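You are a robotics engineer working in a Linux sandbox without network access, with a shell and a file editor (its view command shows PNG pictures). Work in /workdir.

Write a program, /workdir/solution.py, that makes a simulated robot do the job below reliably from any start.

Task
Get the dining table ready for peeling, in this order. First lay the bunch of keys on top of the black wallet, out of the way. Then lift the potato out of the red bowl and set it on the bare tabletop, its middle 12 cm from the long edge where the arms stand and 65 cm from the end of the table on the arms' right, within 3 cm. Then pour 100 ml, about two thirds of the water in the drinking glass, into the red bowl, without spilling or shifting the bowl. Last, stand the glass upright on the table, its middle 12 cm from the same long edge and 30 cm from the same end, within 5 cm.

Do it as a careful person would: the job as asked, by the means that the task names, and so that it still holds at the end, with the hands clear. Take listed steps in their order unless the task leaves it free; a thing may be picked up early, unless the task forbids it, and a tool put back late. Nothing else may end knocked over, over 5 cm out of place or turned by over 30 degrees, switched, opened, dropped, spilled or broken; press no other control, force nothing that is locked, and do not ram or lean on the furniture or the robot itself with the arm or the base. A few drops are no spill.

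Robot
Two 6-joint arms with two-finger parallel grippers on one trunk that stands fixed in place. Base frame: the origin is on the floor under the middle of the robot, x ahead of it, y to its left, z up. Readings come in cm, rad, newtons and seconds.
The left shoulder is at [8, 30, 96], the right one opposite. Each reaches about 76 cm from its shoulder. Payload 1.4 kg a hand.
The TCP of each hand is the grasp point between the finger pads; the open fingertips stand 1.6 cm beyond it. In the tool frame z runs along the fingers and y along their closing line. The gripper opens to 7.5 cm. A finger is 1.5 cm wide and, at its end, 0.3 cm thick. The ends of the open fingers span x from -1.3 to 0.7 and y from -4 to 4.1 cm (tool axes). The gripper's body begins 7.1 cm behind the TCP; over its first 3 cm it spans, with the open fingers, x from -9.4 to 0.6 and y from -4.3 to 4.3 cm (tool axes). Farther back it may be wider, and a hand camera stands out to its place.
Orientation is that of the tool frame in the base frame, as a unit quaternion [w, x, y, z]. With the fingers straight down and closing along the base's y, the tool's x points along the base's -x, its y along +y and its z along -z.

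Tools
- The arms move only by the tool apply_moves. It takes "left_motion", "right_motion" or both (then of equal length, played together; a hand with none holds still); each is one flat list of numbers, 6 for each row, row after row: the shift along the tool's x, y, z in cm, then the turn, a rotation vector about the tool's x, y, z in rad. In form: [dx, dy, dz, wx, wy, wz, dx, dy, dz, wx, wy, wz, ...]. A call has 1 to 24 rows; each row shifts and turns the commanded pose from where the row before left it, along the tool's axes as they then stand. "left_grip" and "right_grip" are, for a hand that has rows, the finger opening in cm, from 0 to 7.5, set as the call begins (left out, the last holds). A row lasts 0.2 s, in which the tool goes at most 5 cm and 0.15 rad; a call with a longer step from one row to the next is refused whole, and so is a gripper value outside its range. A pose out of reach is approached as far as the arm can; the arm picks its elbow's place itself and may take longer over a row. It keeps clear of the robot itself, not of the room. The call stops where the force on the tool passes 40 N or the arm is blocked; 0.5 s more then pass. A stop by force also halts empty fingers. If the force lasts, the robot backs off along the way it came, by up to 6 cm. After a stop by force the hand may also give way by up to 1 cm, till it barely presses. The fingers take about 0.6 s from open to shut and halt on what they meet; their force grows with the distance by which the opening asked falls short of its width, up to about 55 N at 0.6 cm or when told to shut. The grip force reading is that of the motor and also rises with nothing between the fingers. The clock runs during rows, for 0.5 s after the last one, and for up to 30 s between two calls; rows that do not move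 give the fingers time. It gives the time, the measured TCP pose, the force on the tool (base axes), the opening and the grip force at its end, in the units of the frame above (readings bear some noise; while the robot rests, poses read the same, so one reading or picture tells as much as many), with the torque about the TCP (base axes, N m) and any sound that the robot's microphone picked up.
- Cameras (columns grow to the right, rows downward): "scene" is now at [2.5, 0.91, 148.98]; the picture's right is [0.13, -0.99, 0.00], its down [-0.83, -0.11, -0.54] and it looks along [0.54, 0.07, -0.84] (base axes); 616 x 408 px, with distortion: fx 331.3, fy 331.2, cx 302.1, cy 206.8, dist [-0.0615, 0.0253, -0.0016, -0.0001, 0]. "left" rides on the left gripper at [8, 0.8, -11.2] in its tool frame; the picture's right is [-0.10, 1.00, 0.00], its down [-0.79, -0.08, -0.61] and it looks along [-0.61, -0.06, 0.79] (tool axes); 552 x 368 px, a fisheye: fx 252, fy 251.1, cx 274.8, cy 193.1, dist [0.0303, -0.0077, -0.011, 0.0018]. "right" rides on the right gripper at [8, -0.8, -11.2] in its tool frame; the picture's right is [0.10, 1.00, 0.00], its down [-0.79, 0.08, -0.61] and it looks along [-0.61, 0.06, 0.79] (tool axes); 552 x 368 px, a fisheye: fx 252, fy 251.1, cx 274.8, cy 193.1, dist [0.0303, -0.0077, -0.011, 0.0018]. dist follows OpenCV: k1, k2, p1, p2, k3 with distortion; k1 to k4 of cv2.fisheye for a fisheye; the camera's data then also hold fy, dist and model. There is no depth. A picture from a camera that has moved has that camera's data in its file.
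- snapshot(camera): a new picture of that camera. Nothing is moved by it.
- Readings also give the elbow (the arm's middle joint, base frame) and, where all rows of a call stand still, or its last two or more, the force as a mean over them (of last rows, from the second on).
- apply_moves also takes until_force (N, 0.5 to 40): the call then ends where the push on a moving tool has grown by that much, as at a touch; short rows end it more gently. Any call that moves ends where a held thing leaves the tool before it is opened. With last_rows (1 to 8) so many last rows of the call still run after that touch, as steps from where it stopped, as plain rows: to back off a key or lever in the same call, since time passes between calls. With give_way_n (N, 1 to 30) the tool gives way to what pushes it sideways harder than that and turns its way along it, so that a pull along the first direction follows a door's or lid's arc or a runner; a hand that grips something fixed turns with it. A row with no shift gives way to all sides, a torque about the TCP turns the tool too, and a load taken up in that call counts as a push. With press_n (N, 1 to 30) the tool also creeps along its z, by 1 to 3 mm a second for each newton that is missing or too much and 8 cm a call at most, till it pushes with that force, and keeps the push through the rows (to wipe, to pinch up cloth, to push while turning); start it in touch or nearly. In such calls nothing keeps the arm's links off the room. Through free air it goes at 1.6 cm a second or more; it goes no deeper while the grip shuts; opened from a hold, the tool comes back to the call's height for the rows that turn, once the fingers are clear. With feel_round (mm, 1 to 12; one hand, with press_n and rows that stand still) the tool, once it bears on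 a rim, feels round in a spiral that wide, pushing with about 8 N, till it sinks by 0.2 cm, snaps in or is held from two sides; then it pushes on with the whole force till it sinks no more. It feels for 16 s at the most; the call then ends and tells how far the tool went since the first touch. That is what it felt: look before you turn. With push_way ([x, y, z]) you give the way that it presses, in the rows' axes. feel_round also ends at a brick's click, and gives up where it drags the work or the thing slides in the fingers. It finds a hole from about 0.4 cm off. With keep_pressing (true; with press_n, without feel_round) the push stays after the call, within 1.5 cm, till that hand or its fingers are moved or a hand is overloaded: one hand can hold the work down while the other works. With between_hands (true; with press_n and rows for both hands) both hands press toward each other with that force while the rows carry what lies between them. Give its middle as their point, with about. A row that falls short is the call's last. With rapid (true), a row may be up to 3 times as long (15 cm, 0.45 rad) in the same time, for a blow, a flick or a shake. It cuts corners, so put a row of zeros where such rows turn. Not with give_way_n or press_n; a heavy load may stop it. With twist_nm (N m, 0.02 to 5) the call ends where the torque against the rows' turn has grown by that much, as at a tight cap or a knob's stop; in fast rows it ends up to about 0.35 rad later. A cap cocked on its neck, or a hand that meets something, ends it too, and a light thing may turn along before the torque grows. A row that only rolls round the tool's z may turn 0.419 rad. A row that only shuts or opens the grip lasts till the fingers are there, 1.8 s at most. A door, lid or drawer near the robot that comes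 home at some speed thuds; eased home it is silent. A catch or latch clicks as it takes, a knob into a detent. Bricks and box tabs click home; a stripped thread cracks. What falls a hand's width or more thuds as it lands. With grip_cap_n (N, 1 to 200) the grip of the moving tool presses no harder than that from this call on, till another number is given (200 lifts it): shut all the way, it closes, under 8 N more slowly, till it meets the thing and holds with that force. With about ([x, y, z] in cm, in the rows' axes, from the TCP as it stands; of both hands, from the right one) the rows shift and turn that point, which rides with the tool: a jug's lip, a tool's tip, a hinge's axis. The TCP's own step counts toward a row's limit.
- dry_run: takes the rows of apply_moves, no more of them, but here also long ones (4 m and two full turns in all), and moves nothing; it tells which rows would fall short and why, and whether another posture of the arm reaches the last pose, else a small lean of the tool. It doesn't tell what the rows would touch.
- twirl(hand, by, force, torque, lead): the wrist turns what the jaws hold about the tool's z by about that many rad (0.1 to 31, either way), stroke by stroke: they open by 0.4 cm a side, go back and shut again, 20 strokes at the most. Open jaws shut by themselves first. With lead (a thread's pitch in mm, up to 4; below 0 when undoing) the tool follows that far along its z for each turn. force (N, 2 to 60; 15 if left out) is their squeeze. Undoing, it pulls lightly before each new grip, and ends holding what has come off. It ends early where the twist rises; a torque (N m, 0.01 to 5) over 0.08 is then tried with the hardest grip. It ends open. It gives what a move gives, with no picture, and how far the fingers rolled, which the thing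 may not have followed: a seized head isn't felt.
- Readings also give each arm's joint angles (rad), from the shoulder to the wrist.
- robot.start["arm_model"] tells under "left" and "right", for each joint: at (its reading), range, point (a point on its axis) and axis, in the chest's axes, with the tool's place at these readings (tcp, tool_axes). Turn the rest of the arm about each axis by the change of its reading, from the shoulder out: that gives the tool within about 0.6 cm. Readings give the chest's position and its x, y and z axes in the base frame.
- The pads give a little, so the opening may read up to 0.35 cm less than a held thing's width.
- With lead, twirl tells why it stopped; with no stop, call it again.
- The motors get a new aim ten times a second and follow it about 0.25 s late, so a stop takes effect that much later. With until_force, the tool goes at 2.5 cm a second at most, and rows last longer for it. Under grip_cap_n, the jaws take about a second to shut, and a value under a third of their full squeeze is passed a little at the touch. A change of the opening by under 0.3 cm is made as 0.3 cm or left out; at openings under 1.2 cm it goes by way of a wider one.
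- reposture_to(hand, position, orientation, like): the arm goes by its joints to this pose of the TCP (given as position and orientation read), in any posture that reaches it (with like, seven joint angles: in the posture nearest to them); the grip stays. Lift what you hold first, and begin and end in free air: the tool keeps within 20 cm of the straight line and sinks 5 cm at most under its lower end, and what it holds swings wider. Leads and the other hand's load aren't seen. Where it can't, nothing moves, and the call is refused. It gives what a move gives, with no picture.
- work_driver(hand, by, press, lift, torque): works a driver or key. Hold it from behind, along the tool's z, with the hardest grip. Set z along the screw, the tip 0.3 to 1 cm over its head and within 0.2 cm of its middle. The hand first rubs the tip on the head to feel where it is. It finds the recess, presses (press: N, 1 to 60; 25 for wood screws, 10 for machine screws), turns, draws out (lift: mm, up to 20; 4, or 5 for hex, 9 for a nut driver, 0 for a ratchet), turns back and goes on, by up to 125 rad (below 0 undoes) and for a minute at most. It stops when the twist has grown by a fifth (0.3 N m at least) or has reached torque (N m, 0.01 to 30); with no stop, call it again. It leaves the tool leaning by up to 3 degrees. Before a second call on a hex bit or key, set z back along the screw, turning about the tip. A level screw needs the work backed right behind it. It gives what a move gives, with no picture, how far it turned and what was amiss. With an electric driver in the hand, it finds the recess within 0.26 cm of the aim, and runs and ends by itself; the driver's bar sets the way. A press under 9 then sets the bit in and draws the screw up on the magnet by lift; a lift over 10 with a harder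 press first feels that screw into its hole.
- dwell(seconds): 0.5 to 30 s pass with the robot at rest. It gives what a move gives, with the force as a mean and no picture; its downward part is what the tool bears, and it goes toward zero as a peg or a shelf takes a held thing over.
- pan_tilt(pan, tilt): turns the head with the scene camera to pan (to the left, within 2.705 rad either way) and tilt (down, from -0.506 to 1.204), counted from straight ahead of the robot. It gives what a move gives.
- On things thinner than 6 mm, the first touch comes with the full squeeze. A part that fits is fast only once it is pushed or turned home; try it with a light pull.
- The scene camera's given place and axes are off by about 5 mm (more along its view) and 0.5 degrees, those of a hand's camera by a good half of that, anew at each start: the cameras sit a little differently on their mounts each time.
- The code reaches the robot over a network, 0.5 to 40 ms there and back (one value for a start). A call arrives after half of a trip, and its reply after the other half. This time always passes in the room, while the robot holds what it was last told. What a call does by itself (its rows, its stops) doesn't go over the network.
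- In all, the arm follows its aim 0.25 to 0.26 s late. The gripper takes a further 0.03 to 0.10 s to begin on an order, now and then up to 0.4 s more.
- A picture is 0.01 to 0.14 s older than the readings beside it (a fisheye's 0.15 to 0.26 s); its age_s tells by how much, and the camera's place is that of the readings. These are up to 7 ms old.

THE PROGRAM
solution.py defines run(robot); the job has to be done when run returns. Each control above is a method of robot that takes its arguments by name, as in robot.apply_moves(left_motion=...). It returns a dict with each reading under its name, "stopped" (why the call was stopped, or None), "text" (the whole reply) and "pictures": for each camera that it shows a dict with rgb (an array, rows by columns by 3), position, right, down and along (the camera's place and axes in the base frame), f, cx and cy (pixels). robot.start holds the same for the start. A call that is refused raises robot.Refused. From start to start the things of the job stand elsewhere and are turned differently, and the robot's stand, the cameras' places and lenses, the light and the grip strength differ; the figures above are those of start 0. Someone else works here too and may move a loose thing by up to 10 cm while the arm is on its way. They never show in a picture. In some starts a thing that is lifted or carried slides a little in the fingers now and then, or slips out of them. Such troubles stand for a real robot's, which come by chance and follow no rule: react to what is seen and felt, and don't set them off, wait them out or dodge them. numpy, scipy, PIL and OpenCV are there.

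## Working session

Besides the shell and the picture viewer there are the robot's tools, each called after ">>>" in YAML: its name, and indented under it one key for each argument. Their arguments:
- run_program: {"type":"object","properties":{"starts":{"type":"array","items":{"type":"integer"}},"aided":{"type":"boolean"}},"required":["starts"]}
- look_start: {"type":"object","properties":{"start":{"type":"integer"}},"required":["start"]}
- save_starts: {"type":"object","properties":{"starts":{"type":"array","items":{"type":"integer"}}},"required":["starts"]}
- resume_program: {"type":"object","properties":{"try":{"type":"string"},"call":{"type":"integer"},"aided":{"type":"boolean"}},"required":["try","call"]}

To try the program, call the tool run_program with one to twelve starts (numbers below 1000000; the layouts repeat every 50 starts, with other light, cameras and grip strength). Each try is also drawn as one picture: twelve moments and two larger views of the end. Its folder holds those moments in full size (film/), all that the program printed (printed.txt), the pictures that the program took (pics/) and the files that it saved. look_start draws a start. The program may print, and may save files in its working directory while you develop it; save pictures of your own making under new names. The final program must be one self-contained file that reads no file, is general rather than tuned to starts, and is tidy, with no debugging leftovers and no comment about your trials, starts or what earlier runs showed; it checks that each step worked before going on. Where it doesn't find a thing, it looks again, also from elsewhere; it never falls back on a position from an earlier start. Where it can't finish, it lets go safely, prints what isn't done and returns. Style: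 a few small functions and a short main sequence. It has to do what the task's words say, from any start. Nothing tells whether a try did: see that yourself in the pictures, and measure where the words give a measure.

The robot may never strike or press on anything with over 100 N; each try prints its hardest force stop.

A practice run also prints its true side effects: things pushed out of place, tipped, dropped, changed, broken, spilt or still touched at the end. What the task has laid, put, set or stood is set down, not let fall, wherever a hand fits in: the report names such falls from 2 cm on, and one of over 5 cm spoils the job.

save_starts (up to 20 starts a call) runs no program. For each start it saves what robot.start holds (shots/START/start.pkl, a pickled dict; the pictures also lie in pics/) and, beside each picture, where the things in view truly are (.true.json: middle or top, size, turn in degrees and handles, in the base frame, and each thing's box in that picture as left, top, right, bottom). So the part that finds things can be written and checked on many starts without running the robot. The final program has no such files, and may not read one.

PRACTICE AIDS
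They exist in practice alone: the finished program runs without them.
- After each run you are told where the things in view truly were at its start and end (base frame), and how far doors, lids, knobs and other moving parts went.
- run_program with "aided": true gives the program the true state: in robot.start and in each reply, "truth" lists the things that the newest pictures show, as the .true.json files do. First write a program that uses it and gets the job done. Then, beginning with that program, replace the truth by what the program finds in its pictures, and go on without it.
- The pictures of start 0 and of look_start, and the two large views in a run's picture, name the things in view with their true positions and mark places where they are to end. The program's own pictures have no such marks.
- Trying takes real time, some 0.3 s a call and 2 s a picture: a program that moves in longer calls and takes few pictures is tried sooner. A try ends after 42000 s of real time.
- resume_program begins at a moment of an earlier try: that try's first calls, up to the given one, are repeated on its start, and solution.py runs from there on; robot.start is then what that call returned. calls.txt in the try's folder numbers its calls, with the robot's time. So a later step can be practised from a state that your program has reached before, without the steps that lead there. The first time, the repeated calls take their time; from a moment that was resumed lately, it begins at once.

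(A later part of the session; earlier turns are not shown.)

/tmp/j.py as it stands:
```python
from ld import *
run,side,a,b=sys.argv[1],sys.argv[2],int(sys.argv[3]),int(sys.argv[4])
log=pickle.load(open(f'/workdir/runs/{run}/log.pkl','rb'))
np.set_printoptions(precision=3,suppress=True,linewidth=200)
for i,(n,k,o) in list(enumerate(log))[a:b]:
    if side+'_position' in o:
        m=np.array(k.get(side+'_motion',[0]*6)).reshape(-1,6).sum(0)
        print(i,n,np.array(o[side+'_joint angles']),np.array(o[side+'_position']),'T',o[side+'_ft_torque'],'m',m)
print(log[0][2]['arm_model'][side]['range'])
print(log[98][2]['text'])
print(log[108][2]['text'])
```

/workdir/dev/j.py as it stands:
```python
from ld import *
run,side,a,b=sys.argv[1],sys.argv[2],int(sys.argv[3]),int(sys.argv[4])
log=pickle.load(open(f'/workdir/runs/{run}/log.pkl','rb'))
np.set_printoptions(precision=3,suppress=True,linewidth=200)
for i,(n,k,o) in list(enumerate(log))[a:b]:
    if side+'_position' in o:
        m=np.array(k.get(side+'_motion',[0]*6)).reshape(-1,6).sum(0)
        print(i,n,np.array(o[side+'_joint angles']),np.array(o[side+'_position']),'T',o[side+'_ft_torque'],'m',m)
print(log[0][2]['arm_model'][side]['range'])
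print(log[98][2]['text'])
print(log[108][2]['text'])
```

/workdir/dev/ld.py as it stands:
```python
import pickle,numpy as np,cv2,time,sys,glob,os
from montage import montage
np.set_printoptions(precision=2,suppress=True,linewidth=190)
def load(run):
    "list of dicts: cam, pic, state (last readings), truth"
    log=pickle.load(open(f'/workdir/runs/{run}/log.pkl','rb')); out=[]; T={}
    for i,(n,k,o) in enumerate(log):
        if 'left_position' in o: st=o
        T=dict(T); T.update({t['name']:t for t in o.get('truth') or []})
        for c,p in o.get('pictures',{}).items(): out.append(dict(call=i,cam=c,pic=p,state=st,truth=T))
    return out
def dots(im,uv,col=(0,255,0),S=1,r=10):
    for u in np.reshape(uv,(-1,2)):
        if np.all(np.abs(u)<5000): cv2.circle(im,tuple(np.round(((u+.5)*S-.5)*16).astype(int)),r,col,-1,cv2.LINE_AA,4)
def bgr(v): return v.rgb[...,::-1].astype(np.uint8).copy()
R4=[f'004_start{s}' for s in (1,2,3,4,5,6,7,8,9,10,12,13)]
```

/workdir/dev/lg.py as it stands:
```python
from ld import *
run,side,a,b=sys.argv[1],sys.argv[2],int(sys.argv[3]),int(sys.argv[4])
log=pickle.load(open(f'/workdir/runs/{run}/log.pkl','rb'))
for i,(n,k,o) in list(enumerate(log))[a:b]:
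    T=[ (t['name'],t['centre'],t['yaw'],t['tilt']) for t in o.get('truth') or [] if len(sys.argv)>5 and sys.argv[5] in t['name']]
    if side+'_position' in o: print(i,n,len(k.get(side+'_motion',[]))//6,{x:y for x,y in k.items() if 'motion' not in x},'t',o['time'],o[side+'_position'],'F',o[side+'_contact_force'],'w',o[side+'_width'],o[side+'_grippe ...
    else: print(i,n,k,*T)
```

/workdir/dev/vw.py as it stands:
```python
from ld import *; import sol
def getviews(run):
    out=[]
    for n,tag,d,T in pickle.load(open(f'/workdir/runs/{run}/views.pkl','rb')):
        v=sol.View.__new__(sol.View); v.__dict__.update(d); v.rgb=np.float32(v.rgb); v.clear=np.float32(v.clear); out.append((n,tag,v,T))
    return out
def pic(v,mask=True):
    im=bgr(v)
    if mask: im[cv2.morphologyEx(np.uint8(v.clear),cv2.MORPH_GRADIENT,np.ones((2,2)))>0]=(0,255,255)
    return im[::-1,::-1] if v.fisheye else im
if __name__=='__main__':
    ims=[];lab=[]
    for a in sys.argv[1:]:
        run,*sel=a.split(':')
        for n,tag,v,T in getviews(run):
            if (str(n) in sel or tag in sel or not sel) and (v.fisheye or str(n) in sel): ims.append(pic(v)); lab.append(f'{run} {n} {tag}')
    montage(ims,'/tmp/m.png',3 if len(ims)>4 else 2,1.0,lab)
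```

>>> run_program:
  starts: [12,15,16,17,18,19]
  aided: true

```text
start 12: the program ran to its end; ended at 224 s after 134 calls; force stops 0; side effects: none; picture: runs/030_start12/film.png
truly, at the start (base frame, cm): bunch of keys middle [58.8, 16.9, 79.3], turned -148.0 degrees; wallet middle [71.1, 28.3, 79.9], turned 84.0 degrees; potato middle [66.0, -18.0, 81.7], turned 180.0 degrees; dining table top [92.0, 5.0, 79.0], turned -180.0 degrees; glass middle [74.3, -34.9, 84.5], turned 173.0 degrees; bowl middle [66.0, -18.0, 82.0], turned -180.0 degrees
truly, at the end (base frame, cm): bunch of keys middle [71.5, 27.9, 81.1], turned -115.0 degrees; wallet middle [71.1, 28.3, 79.9], turned 84.0 degrees; potato middle [63.1, 0.4, 81.2], turned -153.0 degrees; dining table top [92.0, 5.0, 79.0], turned -180.0 degrees; glass middle [63.7, -34.4, 84.5], turned 173.0 degrees; bowl middle [65.9, -18.1, 82.0], turned 179.0 degrees
truly, parts that move: remote power button slides from 0 (shut) to 2 (open) mm: -0 at the start, -0 to -0 on the way, -0 at the end; remote plus button slides from 0 (shut) to 2 (open) mm: -0 at the start, -0 to -0 on the way, -0 at the end; remote minus button slides from 0 (shut) to 2 (open) mm: -0 at the start, -0 to -0 on the way, -0 at the end
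16 table [ 0.01  0.67 -0.08] 0.37
29   hand keys q 0.76 [-0.07  0.27  0.49  4.17] at [58.73 17.17]
35 took keys left tcp-truth [0.46 1.01 1.33] then [ 0.05 -0.11 -0.05] w 4.38 pitch 41 delta 245
40   hand wallet q 0.61 [ 0.81  0.02 -0.21  3.22] at [71.91 28.32]
48 set down at [71.56 28.88 82.38]
64   hand bowl q 0.79 [ 0.16  0.16 -0.05  0.61] at [ 66.16 -17.84]
69 took potato right tcp-truth [1.13 0.12 0.77] then [-0.38  0.01 -0.38] w 5.58 pitch 42 delta 179
79 set down at [63.05  0.67 81.6 ]
90   hand glass q 0.58 [ 0.26 -0.32 -0.01  9.53] at [ 74.56 -35.22]
90   level 7.31 q 0.65 ml 150.4
93   hand glass q 0.59 [-0.1  -0.32 -0.06  9.85] at [ 74.2  -35.22]
98 took glass right tcp-truth [-0.05 -0.2   0.46] then [0.07 0.11 0.16] w 6.36 pitch 24 delta 177
103   held slide [ 0.66 -0.03 -0.03] q 0.40 tilt 1.2 1 err [0.36 0.11 0.09]
106   held slide [0.02 0.05 0.08] q 0.40 tilt 0.4 3 err [ 0.05  0.23 -0.11]
106   hand bowl q 0.84 [ 0.83  0.92 -0.08  1.42] at [ 66.73 -17.18]
111 tip 76.2 -> 75.6 [ 0.75 -0.    0.95] [0.21 1.1 ]
117   held slide [0.03 0.13 0.04] q 0.43 tilt 0.5 3 err [ 0.14 -0.02 -0.04]
126 set down at [ 62.47 -34.26  85.15]
129   hand glass q 0.59 [-0.12 -0.22 -0.09  3.56] at [ 63.58 -34.62]
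129   level 3.36 q 0.47 ml 54.1
The table is ready.
calls 134 cpu 22

start 15: the program ran to its end; ended at 294 s after 169 calls; force stops 0; side effects: none; picture: runs/030_start15/film.png
truly, at the start (base frame, cm): bunch of keys middle [54.1, 5.4, 79.3], turned 168.0 degrees; wallet middle [61.5, 17.8, 79.9], turned -53.0 degrees; potato middle [61.0, -13.0, 81.7], turned 180.0 degrees; dining table top [87.0, 10.0, 79.0], turned -180.0 degrees; glass middle [62.4, -38.3, 84.5], turned -90.0 degrees; bowl middle [61.0, -13.0, 82.0], turned -180.0 degrees; charging plug middle [79.8, 30.4, 79.4], turned -108.0 degrees
truly, at the end (base frame, cm): bunch of keys middle [61.7, 18.6, 81.1], turned -173.0 degrees; wallet middle [61.5, 17.7, 79.9], turned -54.0 degrees; potato middle [58.5, 5.7, 81.2], turned -146.0 degrees; dining table top [87.0, 10.0, 79.0], turned -180.0 degrees; glass middle [59.1, -29.5, 84.5], turned -78.0 degrees; bowl middle [60.9, -12.9, 82.0], turned 179.0 degrees
16 table [0.38 0.49 0.18] 0.37
19   head glass q 0.42 [  1.42  -0.34  -0.2  -68.28] at [ 63.82 -38.64]
29   hand keys q 0.60 [ 0.59 -0.48 -0.23  4.56] at [54.69  4.92]
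35 took keys left tcp-truth [ 1.29 -0.49  1.43] then [ 0.46 -0.24  0.02] w 0.0 pitch 41 delta 195
Trouble: the hand does not hold the keys
44   head glass q 0.44 [  1.06  -0.09  -0.21 -77.12] at [ 63.46 -38.39]
49   hand keys q 0.51 [ 0.13 -0.56  0.03  4.15] at [52.33  6.44]
55 took keys left tcp-truth [ 0.78 -0.51  1.31] then [ 0.1  -0.18  0.05] w 4.27 pitch 41 delta 195
60   hand wallet q 0.52 [ 0.98  0.66 -0.88 89.82] at [62.48 18.46]
67 set down at [62.38 18.15 82.47]
73   head potato q 0.81 [1.18 0.3  0.07 3.61] at [ 62.18 -12.7 ]
73   head glass q 0.44 [ 0.57  0.2  -0.08 87.67] at [ 62.97 -38.1 ]
83   hand bowl q 0.81 [-0.08  0.13  0.13 -0.43] at [ 60.92 -12.87]
Trouble: the fingers do not get round the potato
94   head glass q 0.44 [ 1.03 -0.07 -0.19 87.84] at [ 63.43 -38.37]
99   hand bowl q 0.83 [ 0.26 -0.07 -0.17  5.37] at [ 61.16 -13.07]
104 took potato right tcp-truth [0.47 0.33 0.87] then [-0.19  0.03 -0.35] w 5.59 pitch 43 delta 180
114 set down at [58.72  5.71 81.72]
120   head glass q 0.44 [  1.08  -0.1   -0.23 -78.65] at [ 63.48 -38.4 ]
124   hand glass q 0.64 [  0.12  -0.01  -0.22 -79.4 ] at [ 62.52 -38.31]
124   level 7.32 q 0.72 ml 150.5
127   hand glass q 0.62 [ -0.05  -0.03  -0.13 -84.25] at [ 62.35 -38.33]
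132 took glass right tcp-truth [-0.07 -0.05 -0.18] then [ 0.   -0.11 -0.01] w 6.16 pitch 26 delta 278
137   held slide [-0.    0.13  0.01] q 0.45 tilt 1.0 2 err [0.13 0.36 0.09]
140   held slide [-0.01  0.08  0.01] q 0.41 tilt 1.0 0 err [ 0.01  0.43 -0.04]
140   hand bowl q 0.85 [ 0.38  0.69 -0.05 10.73] at [ 61.28 -12.21]
145 tip 76.2 -> 74.7 [1.16 0.05 0.9 ] [0.31 1.1 ]
152   held slide [ 0.03  0.12 -0.01] q 0.44 tilt 0.7 1 err [ 0.03  0.11 -0.12]
161 set down at [ 58.37 -29.5   84.31]
164   hand glass q 0.59 [-0.17  0.01 -0.18 74.25] at [ 58.93 -29.49]
164   level 3.39 q 0.59 ml 54.8
The table is ready.
calls 169 cpu 32

start 16: the program ran to its end; ended at 228 s after 142 calls; force stops 0; side effects: none; picture: runs/030_start16/film.png
truly, at the start (base frame, cm): bunch of keys middle [56.1, 2.2, 79.3], turned -46.0 degrees; wallet middle [56.5, 33.3, 79.9], turned 48.0 degrees; potato middle [61.0, -18.0, 81.7], turned 180.0 degrees; dining table top [87.0, 5.0, 79.0], turned -180.0 degrees; glass middle [50.1, -44.4, 84.5], turned 10.0 degrees; bowl middle [61.0, -18.0, 82.0], turned -180.0 degrees; charging plug middle [79.8, 25.4, 79.4], turned -108.0 degrees
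truly, at the end (base frame, cm): bunch of keys middle [57.6, 34.1, 81.1], turned 30.0 degrees; wallet middle [56.6, 33.3, 79.9], turned 48.0 degrees; potato middle [59.3, 0.6, 81.2], turned -147.0 degrees; dining table top [87.0, 5.0, 79.0], turned -180.0 degrees; glass middle [59.5, -34.5, 84.5], turned 18.0 degrees; bowl middle [61.0, -18.0, 82.0], turned -180.0 degrees
16 table [0.48 0.66 0.02] 0.35
19   head potato q 0.87 [ 1.26  0.6   0.06 -2.9 ] at [ 62.26 -17.4 ]
29   hand keys q 0.48 [ 0.06 -0.82 -0.1  -6.97] at [56.16  1.38]
32   hand keys q 0.48 [ 0.09 -0.95 -0.22 -3.59] at [56.19  1.25]
35   hand keys q 0.42 [ 0.14 -0.72  0.3  -6.36] at [56.24  1.48]
40   hand keys q 0.61 [-0.24 -0.38  0.15 -6.41] at [55.86  1.82]
46 took keys left tcp-truth [-1.1   0.91  1.46] then [ 0.14 -0.21 -0.11] w 4.31 pitch 42 delta 24
52   hand wallet q 0.56 [ 0.69 -0.01 -0.26  0.9 ] at [57.19 33.29]
59 set down at [55.71 33.83 82.45]
64   head potato q 0.87 [ 1.28  0.58  0.05 -2.28] at [ 62.28 -17.42]
74   hand bowl q 0.86 [-0.01  0.06 -0.12  4.06] at [ 60.99 -17.94]
80 took potato right tcp-truth [0.19 0.67 0.76] then [-0.28  0.   -0.38] w 5.57 pitch 43 delta 182
90 set down at [58.71  0.78 81.58]
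100   hand glass q 0.56 [ 0.35 -0.13 -0.24 -8.67] at [ 50.45 -44.53]
100   level 7.33 q 0.75 ml 150.9
103   hand glass q 0.63 [-0.13 -0.2  -0.07 -3.14] at [ 49.97 -44.6 ]
108 took glass right tcp-truth [-0.05 -0.13  0.03] then [ 0.01  0.05 -0.15] w 5.86 pitch 26 delta 28
112   held slide [-0.24 -0.15  0.04] q 0.51 tilt 1.2 2 err [-0.19 -0.13  0.08]
115   held slide [-0.23 -0.08  0.07] q 0.43 tilt 1.6 2 err [-0.1   0.18  0.07]
115   hand bowl q 0.89 [ 0.41  0.73 -0.22 -1.89] at [ 61.41 -17.27]
120 tip 76.1 -> 74.7 [0.97 0.2  1.16] [0.23 1.1 ]
126   held slide [-0.16 -0.11  0.07] q 0.51 tilt 0.5 1 err [-0.06 -0.12  0.02]
134 set down at [ 58.52 -34.39  84.37]
137   hand glass q 0.67 [  0.02  -0.21  -0.21 -18.2 ] at [ 59.52 -34.71]
137   level 3.25 q 0.50 ml 51.6
The table is ready.
calls 142 cpu 24

start 17: the program ran to its end; ended at 218 s after 134 calls; force stops 0; side effects: none; picture: runs/030_start17/film.png
truly, at the start (base frame, cm): bunch of keys middle [65.7, 2.8, 79.3], turned -98.0 degrees; wallet middle [61.7, 24.2, 79.9], turned 25.0 degrees; potato middle [61.0, -18.0, 81.7], turned 180.0 degrees; dining table top [87.0, 5.0, 79.0], turned -180.0 degrees; glass middle [63.6, -41.3, 84.5], turned 59.0 degrees; bowl middle [61.0, -18.0, 82.0], turned -180.0 degrees; charging plug middle [79.8, 25.4, 79.4], turned -108.0 degrees
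truly, at the end (base frame, cm): bunch of keys middle [61.5, 23.6, 81.1], turned -74.0 degrees; wallet middle [61.7, 24.2, 79.9], turned 25.0 degrees; potato middle [58.3, 0.8, 81.2], turned -147.0 degrees; dining table top [87.0, 5.0, 79.0], turned -180.0 degrees; glass middle [59.0, -34.5, 84.5], turned 64.0 degrees; bowl middle [61.0, -17.9, 82.0], turned -180.0 degrees
16 table [-0.2   0.71  0.19] 0.35
29   hand keys q 0.74 [0.11 0.03 0.51 2.7 ] at [65.81  2.83]
35 took keys left tcp-truth [-0.45  1.4   1.32] then [ 0.42 -0.12  0.07] w 4.36 pitch 42 delta 291
40   hand wallet q 0.55 [ 0.94  0.13 -0.46 -0.56] at [62.64 24.33]
47 set down at [60.74 24.81 82.49]
63   hand bowl q 0.82 [ 0.15  0.1  -0.03 -7.09] at [ 61.15 -17.9 ]
68 took potato right tcp-truth [0.57 0.7  0.75] then [-0.35 -0.09 -0.39] w 5.58 pitch 42 delta 182
78 set down at [58.1   0.86 81.55]
88   hand glass q 0.66 [  0.04  -0.14   0.04 -64.33] at [ 63.64 -41.44]
88   level 7.31 q 0.69 ml 150.4
91   hand glass q 0.65 [ -0.2   -0.12   0.05 -67.81] at [ 63.4  -41.42]
96 took glass right tcp-truth [-0.11 -0.43  0.03] then [0.08 0.22 0.  ] w 5.83 pitch 27 delta 70
101   held slide [ 0.07 -0.04  0.1 ] q 0.50 tilt 0.6 1 err [-0.06 -0.04  0.29]
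104   held slide [ 0.13 -0.01  0.17] q 0.41 tilt 1.0 1 err [0.03 0.2  0.11]
104   hand bowl q 0.85 [0.33 0.72 0.09 4.7 ] at [ 61.33 -17.18]
109 tip 76.2 -> 75.1 [0.83 0.03 0.79] [0.23 1.1 ]
115   held slide [ 0.11 -0.01  0.02] q 0.49 tilt 0.4 0 err [0.1  0.   0.04]
124 set down at [ 57.99 -34.3   84.53]
129   hand glass q 0.62 [ -0.04  -0.09  -0.06 -61.86] at [ 58.96 -34.59]
129   level 3.19 q 0.47 ml 50.2
The table is ready.
calls 134 cpu 21

start 18: the program ran to its end; ended at 217 s after 138 calls; force stops 0; side effects: none; picture: runs/030_start18/film.png
truly, at the start (base frame, cm): bunch of keys middle [63.4, 15.2, 79.3], turned -170.0 degrees; wallet middle [67.5, 31.2, 79.9], turned 35.0 degrees; potato middle [66.0, -23.0, 81.7], turned 180.0 degrees; dining table top [92.0, 0.0, 79.0], turned -180.0 degrees; glass middle [63.3, -55.1, 84.5], turned 155.0 degrees; bowl middle [66.0, -23.0, 82.0], turned -180.0 degrees
truly, at the end (base frame, cm): bunch of keys middle [67.8, 31.5, 81.1], turned -155.0 degrees; wallet middle [67.5, 31.2, 79.9], turned 35.0 degrees; potato middle [63.3, -5.1, 81.2], turned -157.0 degrees; dining table top [92.0, 0.0, 79.0], turned -180.0 degrees; glass middle [63.5, -40.1, 84.5], turned 169.0 degrees; bowl middle [65.9, -23.0, 82.0], turned 179.0 degrees
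16 table [ 0.11  0.27 -0.02] 0.40
29   hand keys q 0.83 [0.21 0.04 0.51 5.81] at [63.61 15.24]
35 took keys left tcp-truth [0.67 0.39 1.34] then [ 0.19  0.14 -0.02] w 4.28 pitch 41 delta 196
40   hand wallet q 0.58 [ 0.96 -0.03 -0.59 -0.08] at [68.46 31.17]
47 set down at [68.35 31.43 82.42]
53   head glass q 0.46 [-0.67  0.77  0.12 26.26] at [ 62.63 -54.33]
63   hand bowl q 0.82 [ 0.07  0.    0.04 -4.86] at [ 66.07 -23.  ]
68 took potato right tcp-truth [0.85 0.2  0.34] then [-0.51 -0.04 -0.64] w 5.58 pitch 43 delta 179
78 set down at [63.01 -4.77 80.89]
88   hand glass q 0.48 [ 1.33 -0.42 -0.19 28.14] at [ 64.63 -55.52]
91   hand glass q 0.42 [ 0.93 -0.5  -0.08 36.17] at [ 64.23 -55.6 ]
91   level 7.17 q 0.71 ml 146.5
94   hand glass q 0.64 [ 0.33 -0.06  0.05 24.28] at [ 63.63 -55.16]
99 took glass right tcp-truth [ 0.47 -0.01 -0.16] then [0.04 0.02 0.04] w 6.3 pitch 27 delta 178
104   held slide [-0.12 -0.01  0.14] q 0.47 tilt 0.7 0 err [0.33 0.24 0.36]
107   held slide [-0.13  0.04  0.19] q 0.40 tilt 1.7 2 err [0.07 0.48 0.01]
107   hand bowl q 0.89 [0.39 0.53 0.09 6.07] at [ 66.29 -22.47]
112 tip 77.0 -> 76.1 [ 1.02 -0.01  0.97] [0.12 1.1 ]
119   held slide [-0.12 -0.1   0.22] q 0.47 tilt 1.0 3 err [ 0.06  0.14 -0.04]
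128 set down at [ 63.24 -39.78  84.38]
133   hand glass q 0.65 [ 0.23  0.17 -0.26 19.55] at [ 63.73 -39.93]
133   level 3.01 q 0.42 ml 46.3
The table is ready.
calls 138 cpu 19

start 19: the program ran to its end; ended at 212 s after 133 calls; force stops 0; side effects: none; picture: runs/030_start19/film.png
truly, at the start (base frame, cm): bunch of keys middle [53.2, 16.7, 79.3], turned -134.0 degrees; wallet middle [53.0, 40.7, 79.9], turned 92.0 degrees; potato middle [61.0, -13.0, 81.7], turned 180.0 degrees; dining table top [87.0, 10.0, 79.0], turned -180.0 degrees; glass middle [54.1, -34.0, 84.5], turned -100.0 degrees; bowl middle [61.0, -13.0, 82.0], turned -180.0 degrees; charging plug middle [79.8, 30.4, 79.4], turned -108.0 degrees
truly, at the end (base frame, cm): bunch of keys middle [54.9, 40.4, 81.1], turned -98.0 degrees; wallet middle [53.0, 40.7, 79.9], turned 93.0 degrees; potato middle [59.5, 5.9, 81.2], turned -144.0 degrees; dining table top [87.0, 10.0, 79.0], turned -180.0 degrees; glass middle [59.3, -29.1, 84.5], turned -95.0 degrees; bowl middle [61.0, -13.0, 82.0], turned 179.0 degrees
16 table [ 0.67  0.91 -0.89] 0.37
19   head bowl q 0.92 [ 1.23  0.42 -0.06  3.52] at [ 62.23 -12.58]
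19   head potato q 0.88 [ 1.48  0.66  0.04 -2.  ] at [ 62.48 -12.34]
29   hand keys q 0.82 [-0.1   0.14  0.65  3.04] at [53.1  16.84]
35 took keys left tcp-truth [0.07 1.06 1.24] then [ 0.32 -0.17  0.01] w 4.37 pitch 41 delta 246
40   hand wallet q 0.63 [ 0.71  0.51 -0.27  2.98] at [53.71 41.21]
47 set down at [53.99 41.4  82.35]
52   head bowl q 0.92 [ 1.23  0.41 -0.07 -0.75] at [ 62.23 -12.59]
52   head potato q 0.88 [ 1.48  0.66  0.04 -1.35] at [ 62.48 -12.34]
62   hand bowl q 0.84 [ 0.15 -0.08 -0.2  -2.31] at [ 61.15 -13.08]
67 took potato right tcp-truth [0.2  0.55 0.65] then [-0.31 -0.03 -0.57] w 5.58 pitch 43 delta 182
77 set down at [58.85  6.02 81.28]
83   head potato q 0.81 [ 0.61  1.15  0.04 -5.1 ] at [60.11  7.05]
87   hand glass q 0.65 [  0.11  -0.04  -0.39 -84.21] at [ 54.21 -34.04]
87   level 7.31 q 0.73 ml 150.2
90   hand glass q 0.62 [ -0.03  -0.14  -0.33 -77.51] at [ 54.07 -34.14]
95 took glass right tcp-truth [ 0.01 -0.12 -0.18] then [ 0.06  0.13 -0.05] w 6.32 pitch 27 delta 265
100   held slide [-0.2  -0.13 -0.26] q 0.45 tilt 0.1 1 err [-0.19  0.08 -0.07]
103   held slide [-0.03 -0.09 -0.26] q 0.39 tilt 1.0 2 err [-0.04  0.13 -0.17]
103   hand bowl q 0.87 [ 0.59  0.58 -0.33  7.61] at [ 61.59 -12.42]
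108 tip 76.2 -> 75.1 [0.93 0.16 0.99] [0.31 1.1 ]
114   held slide [-0.05 -0.06 -0.26] q 0.43 tilt 0.4 2 err [-0.   -0.1  -0.17]
123 set down at [ 58.76 -29.12  84.27]
128   hand glass q 0.63 [ -0.14   0.    -0.29 -83.78] at [ 59.16 -29.1 ]
128   level 3.30 q 0.52 ml 52.6
133   head potato q 0.81 [ 0.6   1.13  0.04 -5.59] at [60.1   7.03]
The table is ready.
calls 133 cpu 20
```

```bash
cd /workdir/dev; python3 lg.py 030_start15 right 80 106 potato; python3 j.py 030_start15 right 83 89 | head -5; python3 vw.py 030_start16:keys 030_start15:keys 022_start7:keys
```

```text
80 apply_moves 8 {} t 149.5 [53.44, -13.47, 97.17] F [-3.8, -2.0, -1.7] w 7.5 0.0  ('potato', [61.0, -13.0, 81.7], 180.0, 0)
81 apply_moves 3 {} t 150.6 [53.52, -13.12, 92.55] F [0.4, -0.2, 2.5] w 7.5 0.0  ('potato', [61.0, -13.0, 81.7], 180.0, 0)
82 dwell 0 {'seconds': 0.5} t 151.6 [53.53, -13.13, 92.53] F [-0.4, -0.6, 2.0] w 7.5 0.1  ('potato', [61.0, -13.0, 81.7], 180.0, 0)
83 snapshot {'camera': 'right'} ('potato', [61.0, -13.0, 81.7], 180.0, 0)
84 apply_moves 4 {} t 153.1 [57.02, -12.99, 84.92] F [-9.2, -3.1, 1.9] w 7.5 0.1  ('potato', [61.0, -13.0, 81.7], 180.0, 0)
85 apply_moves 6 {} t 154.8 [61.5, -12.69, 82.47] F [-5.9, -1.9, 2.7] w 7.48 0.1  ('potato', [60.9, -13.0, 81.7], 179.0, 0)
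86 apply_moves 5 {'right_grip': 7.5} t 156.4 [61.5, -12.69, 82.47] F [-4.8, -2.1, 3.1] w 7.48 0.2  ('potato', [60.9, -13.0, 81.7], 179.0, 0)
87 apply_moves 7 {} t 158.3 [57.82, -12.77, 86.51] F [5.5, 0.9, -1.6] w 7.5 0.1  ('potato', [60.9, -12.9, 81.7], 179.0, 0)
88 apply_moves 2 {'right_grip': 7.5} t 159.2 [57.82, -12.77, 86.5] F [4.8, 0.6, -1.6] w 7.5 0.1  ('potato', [60.9, -12.9, 81.7], 179.0, 0)
89 apply_moves 5 {} t 160.8 [57.7, -12.78, 96.52] F [0.1, -0.9, -3.5] w 7.5 0.0  ('potato', [60.9, -12.9, 81.7], 179.0, 0)
90 apply_moves 18 {} t 164.9 [49.23, -50.4, 102.09] F [7.8, -2.3, 2.7] w 7.5 0.0  ('potato', [60.9, -12.9, 81.7], 179.0, 0)
91 apply_moves 18 {} t 169.0 [20.53, -67.53, 105.74] F [2.0, -2.5, 0.4] w 7.5 0.0  ('potato', [60.9, -12.9, 81.7], 179.0, 0)
92 pan_tilt 0 {'pan': 0.0, 'tilt': 0.85} t 170.0 [20.53, -67.53, 105.74] F [1.9, -2.7, 1.7] w 7.5 0.1  ('potato', [60.9, -12.9, 81.7], 179.0, 0)
93 dwell 0 {'seconds': 0.5} t 171.1 [20.52, -67.53, 105.74] F [2.4, -2.7, 1.2] w 7.5 0.1  ('potato', [60.9, -12.9, 81.7], 179.0, 0)
94 snapshot {'camera': 'scene'} ('potato', [60.9, -12.9, 81.7], 179.0, 0)
95 apply_moves 17 {} t 176.1 [47.45, -48.83, 101.32] F [-3.2, 0.5, -0.7] w 7.5 0.1  ('potato', [60.9, -12.9, 81.7], 179.0, 0)
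96 apply_moves 17 {} t 180.1 [53.19, -12.56, 96.5] F [-3.6, -1.7, 0.3] w 7.5 0.2  ('potato', [60.9, -12.9, 81.7], 179.0, 0)
97 apply_moves 2 {} t 181.0 [53.57, -12.53, 92.64] F [4.1, 2.0, 1.6] w 7.5 0.0  ('potato', [60.9, -12.9, 81.7], 179.0, 0)
98 dwell 0 {'seconds': 0.5} t 182.0 [53.53, -12.5, 92.59] F [0.8, -0.1, 1.4] w 7.5 0.1  ('potato', [60.9, -12.9, 81.7], 179.0, 0)
99 snapshot {'camera': 'right'} ('potato', [60.9, -12.9, 81.7], 179.0, 0)
100 apply_moves 4 {} t 183.6 [57.13, -12.9, 84.91] F [-5.8, -2.1, 1.3] w 7.5 0.1  ('potato', [60.9, -12.9, 81.7], 179.0, 0)
101 apply_moves 6 {} t 185.3 [61.36, -12.99, 82.35] F [-7.0, -3.5, 2.3] w 7.48 0.0  ('potato', [60.9, -12.9, 81.7], 179.0, 0)
102 apply_moves 2 {} t 186.2 [61.34, -12.66, 82.26] F [-6.3, -3.2, 4.2] w 7.48 0.0  ('potato', [60.9, -12.9, 81.7], 179.0, 0)
103 dwell 0 {'seconds': 1.5} t 188.3 [61.35, -12.67, 82.27] F [-4.5, -1.9, 3.9] w 7.48 0.0  ('potato', [60.9, -12.9, 81.7], 179.0, 0)
104 apply_moves 5 {'grip_cap_n': 25, 'right_grip': 0.0} t 191.0 [61.17, -12.74, 81.84] F [-3.3, -2.2, 3.4] w 5.59 23.0  ('potato', [60.9, -12.7, 81.7], 179.0, 0)
105 apply_moves 8 {} t 193.2 [59.91, -12.9, 85.67] F [1.6, 0.9, -3.4] w 5.59 23.4  ('potato', [59.5, -12.8, 85.3], 180.0, 6)
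84 apply_moves [0.365 0.649 0.    1.658 0.063 1.766 0.218] [ 57.02 -12.99  84.92] T [0.03, 0.03, -0.01] m [ 2.474 -0.361  7.799 -0.004 -0.007 -0.003]
85 apply_moves [0.337 0.829 0.    1.463 0.044 1.742 0.197] [ 61.5  -12.69  82.47] T [0.1, -0.03, -0.01] m [ 0.292 -0.15   4.98  -0.004  0.016 -0.001]
86 apply_moves [0.337 0.829 0.    1.463 0.044 1.742 0.197] [ 61.5  -12.69  82.47] T [0.12, -0.01, -0.02] m [0. 0. 0. 0. 0. 0.]
87 apply_moves [0.358 0.656 0.    1.566 0.162 1.749 0.213] [ 57.82 -12.77  86.51] T [0.06, -0.09, 0.04] m [-2.375  0.402 -6.696  0.003 -0.006  0.005]
88 apply_moves [0.358 0.656 0.    1.566 0.162 1.749 0.213] [ 57.82 -12.77  86.5 ] T [0.02, -0.05, 0.09] m [0. 0. 0. 0. 0. 0.]
```

View /tmp/m.png

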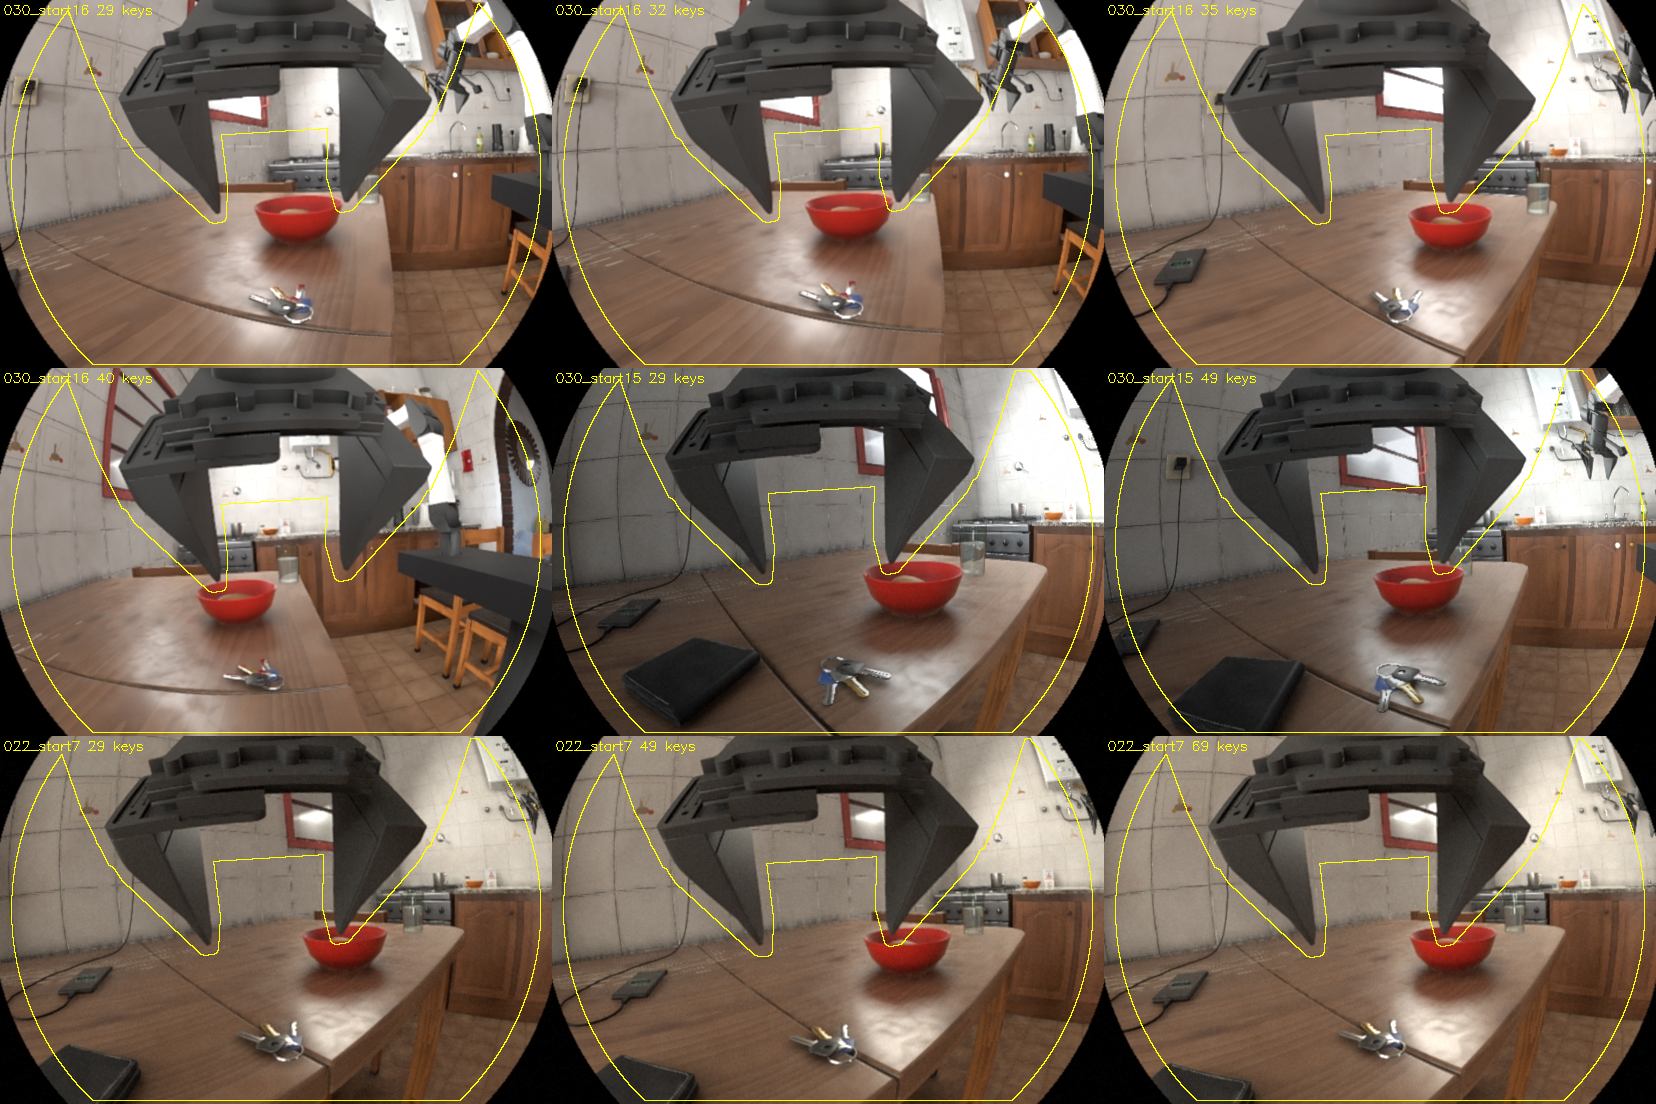

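```bash
cd /workdir/dev; ls; wc -l p*.py; cat p1_see.py
```

```text
a1.py
a10.py
a11.py
a12.py
a13.py
a14.py
a15.py
a16.py
a17.py
a2.py
a3.py
a4.py
a5.py
a6.py
a7.py
a8.py
a9.py
b1.py
b2.py
b3.py
b4.py
b5.py
b6.py
b6c.py
b7.py
b8.py
b9.py
cam0.py
dbg.py
e1.py
e2.py
e3.py
e4.py
e5.py
e6.py
el.py
j.py
k1.py
kin.py
ld.py
lg.py
lib0.py
man.pkl
man.py
man2.py
mk.sh
montage.py
mv.py
o0
o1
obs.pkl
off.py
off2.py
old_p1.py
p1_see.py
p2_things.py
p3_arm.py
p4_job.py
pv.py
reg.pkl
sol.py
stop.py
sw.py
t1.py
t2.py
t3.py
t4.py
t5.py
t6.py
t7.py
vw.py
x1.py
  208 p1_see.py
  194 p2_things.py
  234 p3_arm.py
  527 p4_job.py
   10 pv.py
 1173 total
"""Keys onto the wallet, potato onto the table, 100 ml into the bowl, glass back down.

Lengths are in cm, in the base frame. The head camera finds the table and the things on it.
The room's straight lines in the hand cameras show how far each arm's joint readings are off,
and the hand cameras then guide the fingers over the last stretch.
"""
import collections
import contextlib
import copy
import functools

import cv2
import numpy as np
from scipy.optimize import brentq, least_squares
from scipy.spatial.transform import Rotation

TOP = 79.0                                   # height of the tabletop
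TABLE_DEPTH, TABLE_LENGTH, TABLE_THICK = 82.0, 140.0, 3.4
UP = np.array([0.0, 0.0, 1.0])
GREY = (1, 1, 1)                             # mixes of log red, green and blue


class Failed(Exception):
    """A step cannot be finished."""


# ---------------------------------------------------------------- geometry and search

def turn(vector):
    return Rotation.from_rotvec(vector).as_matrix()


def turn_of(matrix):
    return Rotation.from_matrix(matrix).as_rotvec()


def norm(vector):
    return np.linalg.norm(vector, axis=-1)


def xyz(x, y, z):
    return np.stack(np.broadcast_arrays(x, y, z), -1).astype(float)


def circle(radius, angle, z):
    return xyz(radius * np.cos(angle), radius * np.sin(angle), z)


def grid(*axes):
    return np.stack(np.meshgrid(*axes, indexing="ij"), -1).reshape(-1, len(axes)).astype(float)


def best_of(score, candidates):
    """The candidate (a row) with the highest score."""
    parts = np.array_split(candidates, len(candidates) // 400 + 1)
    return candidates[np.concatenate([score(part) for part in parts]).argmax()]


def climb(score, guess, spread, rounds=20, count=200):
    """Maximise a vectorised score near a guess by the cross-entropy method."""
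    random = np.random.default_rng(0)
    mean, cov = np.array(guess, float), np.diag(np.square(spread))
    for _ in range(rounds):
        tries = random.multivariate_normal(mean, cov, count)
        steps = tries[np.argsort(-score(tries))[:count // 8]] - mean
        mean, cov = mean + steps.mean(0), 0.3 * cov + 0.7 * steps.T @ steps / len(steps)
    return mean, float(score(mean[None])[0])


# ---------------------------------------------------------------- pictures

def blur(image, sigma):
    return cv2.GaussianBlur(image, (0, 0), sigma)


def sample(image, pixels):
    """Bilinear look-up at any array of (column, row); zero outside the image."""
    flat = pixels.astype(np.float32).reshape(len(pixels), -1, 2)
    return cv2.remap(image, flat, None, cv2.INTER_LINEAR).reshape(pixels.shape[:-1] + image.shape[2:])


class View:
    """A picture, its camera, and a mask of the pixels that show the room."""

    def __init__(self, picture):
        self.rgb = picture["rgb"].astype(np.float32)
        self.place = np.array(picture["position"], float)
        self.axes = turn(turn_of(np.transpose([picture[k] for k in ("right", "down", "along")])))
        self.focal = np.float32([picture["f"], picture.get("fy", picture["f"])])
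        self.centre = np.float32([picture["cx"], picture["cy"]])
        self.dist = np.float32(picture.get("dist", np.zeros(5)))
        self.fisheye = picture.get("model") == "fisheye"
        self.unmask()

    def unmask(self):
        self.clear = np.zeros(self.rgb.shape[:2], np.float32)
        self.clear[3:-3, 3:-3] = 1
        if self.fisheye:
            rows, columns = np.indices(self.clear.shape)
            self.clear[np.hypot(columns - self.centre[0], rows - self.centre[1]) > 1.05 * self.focal[0]] = 0

    def project(self, points):
        x, y, z = np.moveaxis(np.float32(points - self.place) @ np.float32(self.axes), -1, 0)
        k = self.dist
        if self.fisheye:
            r = np.sqrt(x * x + y * y) + 1e-6
            angle = np.arctan2(r, z)
            a2 = np.minimum(angle * angle, 2)
            scale = angle * (1 + a2 * (k[0] + a2 * (k[1] + a2 * (k[2] + a2 * k[3])))) / r
            u, v = x * scale, y * scale
        else:
            x, y = x / np.maximum(z, 1), y / np.maximum(z, 1)
            r2 = np.minimum(x * x + y * y, 3)
            scale = 1 + r2 * (k[0] + r2 * (k[1] + r2 * k[4]))
            u = x * scale + 2 * k[2] * x * y + k[3] * (r2 + 2 * x * x)
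            v = y * scale + 2 * k[3] * x * y + k[2] * (r2 + 2 * y * y)
        return np.stack([u * self.focal[0] + self.centre[0], v * self.focal[1] + self.centre[1]], -1)

    def rays(self, pixels):
        lens = np.array([[self.focal[0], 0, self.centre[0]], [0, self.focal[1], self.centre[1]], [0, 0, 1]], float)
        undistort = cv2.fisheye.undistortPoints if self.fisheye else cv2.undistortPoints
        rays = xyz(*undistort(pixels[:, None].astype(float), lens, self.dist.astype(float))[:, 0].T, 1)
        return rays / norm(rays)[:, None] @ self.axes.T

    def hide(self, points, margin=0):
        """Mask out a convex body."""
        ahead = points[(points - self.place) @ self.axes[:, 2] > 0.5]
        if len(ahead) > 2:
            hull = cv2.convexHull(np.int32(self.project(ahead)))
            cv2.fillConvexPoly(self.clear, hull, 0)
            cv2.polylines(self.clear, [hull], True, 0, 2 * margin + 1)

    def slopes(self, mix, sigma):
        """Gradient of a mix of the log colours, squashed so that faint and strong edges count alike."""
        slope = np.dstack(np.gradient(blur(np.log(self.rgb + 15) @ np.float32(mix), sigma))[::-1])
        size = norm(slope)
        return slope * (self.clear / (size + 3 * np.median(size[self.clear > 0]) + 1e-4))[..., None]

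    def edge(self, slopes, line):
        """Gradient across (toward the left as one goes) and along each piece of a line in space."""
        pixels = self.project(line)
        way = np.diff(pixels, axis=-2)
        dx, dy = np.moveaxis(way, -1, 0) / (np.sqrt(way[..., 0] ** 2 + way[..., 1] ** 2) + 1e-6)
        gx, gy = np.moveaxis(sample(slopes, pixels[..., 1:, :] - way / 2), -1, 0)
        return gx * dy - gy * dx, gx * dx + gy * dy


def edge_points(view):
    """For each edge pixel its ray, the normal of the plane through it and the camera, and a weight."""
    slope = np.dstack(np.gradient(blur(np.sqrt(view.rgb.mean(2) + 20), 1.1))[::-1])
    size = norm(slope) + 1e-6
    way, pixels = slope / size[..., None], np.dstack(np.indices(size.shape)[::-1])
    before, after = sample(size, pixels - way), sample(size, pixels + way)
    faint = np.percentile(size[view.clear > 0], 40)
    crest = (view.clear > 0) & (size > faint) & (size > before) & (size > after)
    way, before, after, size = way[crest], before[crest], after[crest], size[crest]
    pixels = pixels[crest] + way * ((before - after) / (before + after - 2 * size) / 2)[:, None]
    rays = view.rays(pixels)
    normals = np.cross(rays, view.rays(pixels + way[:, ::-1] * [1, -1]))
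    return rays, normals / norm(normals)[:, None], np.minimum(size / faint / 5, 1)


def line_sharpness(rays, normals, weights, axis, angles, width):
    """How well the edges gather into lines along one axis, for small turns about the other two."""
    b, c = (axis + 1) % 3, (axis + 2) % 3
    off_axis = 1 - rays[:, axis] ** 2
    use = (abs(normals[:, axis]) < 0.27 * np.sqrt(off_axis)) & (off_axis > 0.1)
    rays, normals, weights, off_axis = rays[use], normals[use], weights[use], off_axis[use]
    rising = normals[:, c] * rays[:, b] > normals[:, b] * rays[:, c]
    drift = grid(angles, angles) @ (rays[:, [b, c]].T * rays[:, axis] / off_axis)
    count = int(16 / width)
    spot = (np.arctan2(rays[:, c], rays[:, b]) - drift + 4 + 8 * rising) / width
    low = spot.astype(int) + count * np.arange(len(spot))[:, None]
    votes = sum(np.bincount((low + k).ravel(), (weights * share).ravel(), count * len(spot))
                for k, share in ((0, 1 - spot % 1), (1, spot % 1)))
    votes = np.float32(votes).reshape(len(spot), count)
    peaks = np.maximum(cv2.GaussianBlur(votes, (7, 1), 1) - cv2.blur(votes, (15, 1)), 0)
    return np.moveaxis(np.square(peaks).sum(1).reshape(1, len(angles), -1), [0, 1, 2], [axis, b, c])


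def true_axes(view, reach):
    """The camera's axes, turned by up to about reach degrees till the room's lines run true."""
    rays, normals, weights = edge_points(view)
    into_room = np.eye(3)
    for step, count in ((1.25, reach // 1.25), (0.4, 4), (0.1, 4)):
        angles, width = np.radians(step * np.arange(-count, count + 1)), np.radians(max(0.14, step / 4))
        total = sum(line_sharpness(rays @ into_room.T, normals @ into_room.T, weights, axis, angles, width)
                    for axis in range(3))
        into_room = turn(angles[list(np.unravel_index(total.argmax(), total.shape))]) @ into_room
    return into_room @ view.axes


def find_table(views):
    """The near right corner of the tabletop, by its outline and the joint across its middle, and the fit."""
    deep, long = TABLE_DEPTH, TABLE_LENGTH
    ends = [((0, 8, z), (0, long - 8, z)) for z in (0, -TABLE_THICK)] + [((deep, 2, 0), (deep, long - 2, 0))]
    ends += [((8, y, 0), (deep, y, 0)) for y in (0, long / 2 - 0.4, long / 2 + 0.4, long)]
    lines = np.array([np.linspace(a, b, 50) for a, b in ends])

    def score(corners, slopes):
        edges = [view.edge(slope, lines + corners[:, None, None]) for view, slope in zip(views, slopes)]
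        fit = np.mean([(abs(across) - abs(along)).mean((1, 2)) for across, along in edges], 0)
        return fit - 0.015 * (corners[:, 2] - TOP) ** 2

    coarse, fine = [[view.slopes(GREY, sigma) for view in views] for sigma in (2.0, 1.0)]
    corner = best_of(lambda c: score(c, coarse), grid(np.arange(30, 75), np.arange(-100, -40), [TOP]))
    near = grid(np.arange(-3, 3.1, 0.3), np.arange(-1.5, 1.6, 0.3), np.arange(-2, 2.1, 0.4))
    return climb(lambda c: score(c, fine), best_of(lambda c: score(c, fine), corner + near), [0.2] * 3, 10)
```

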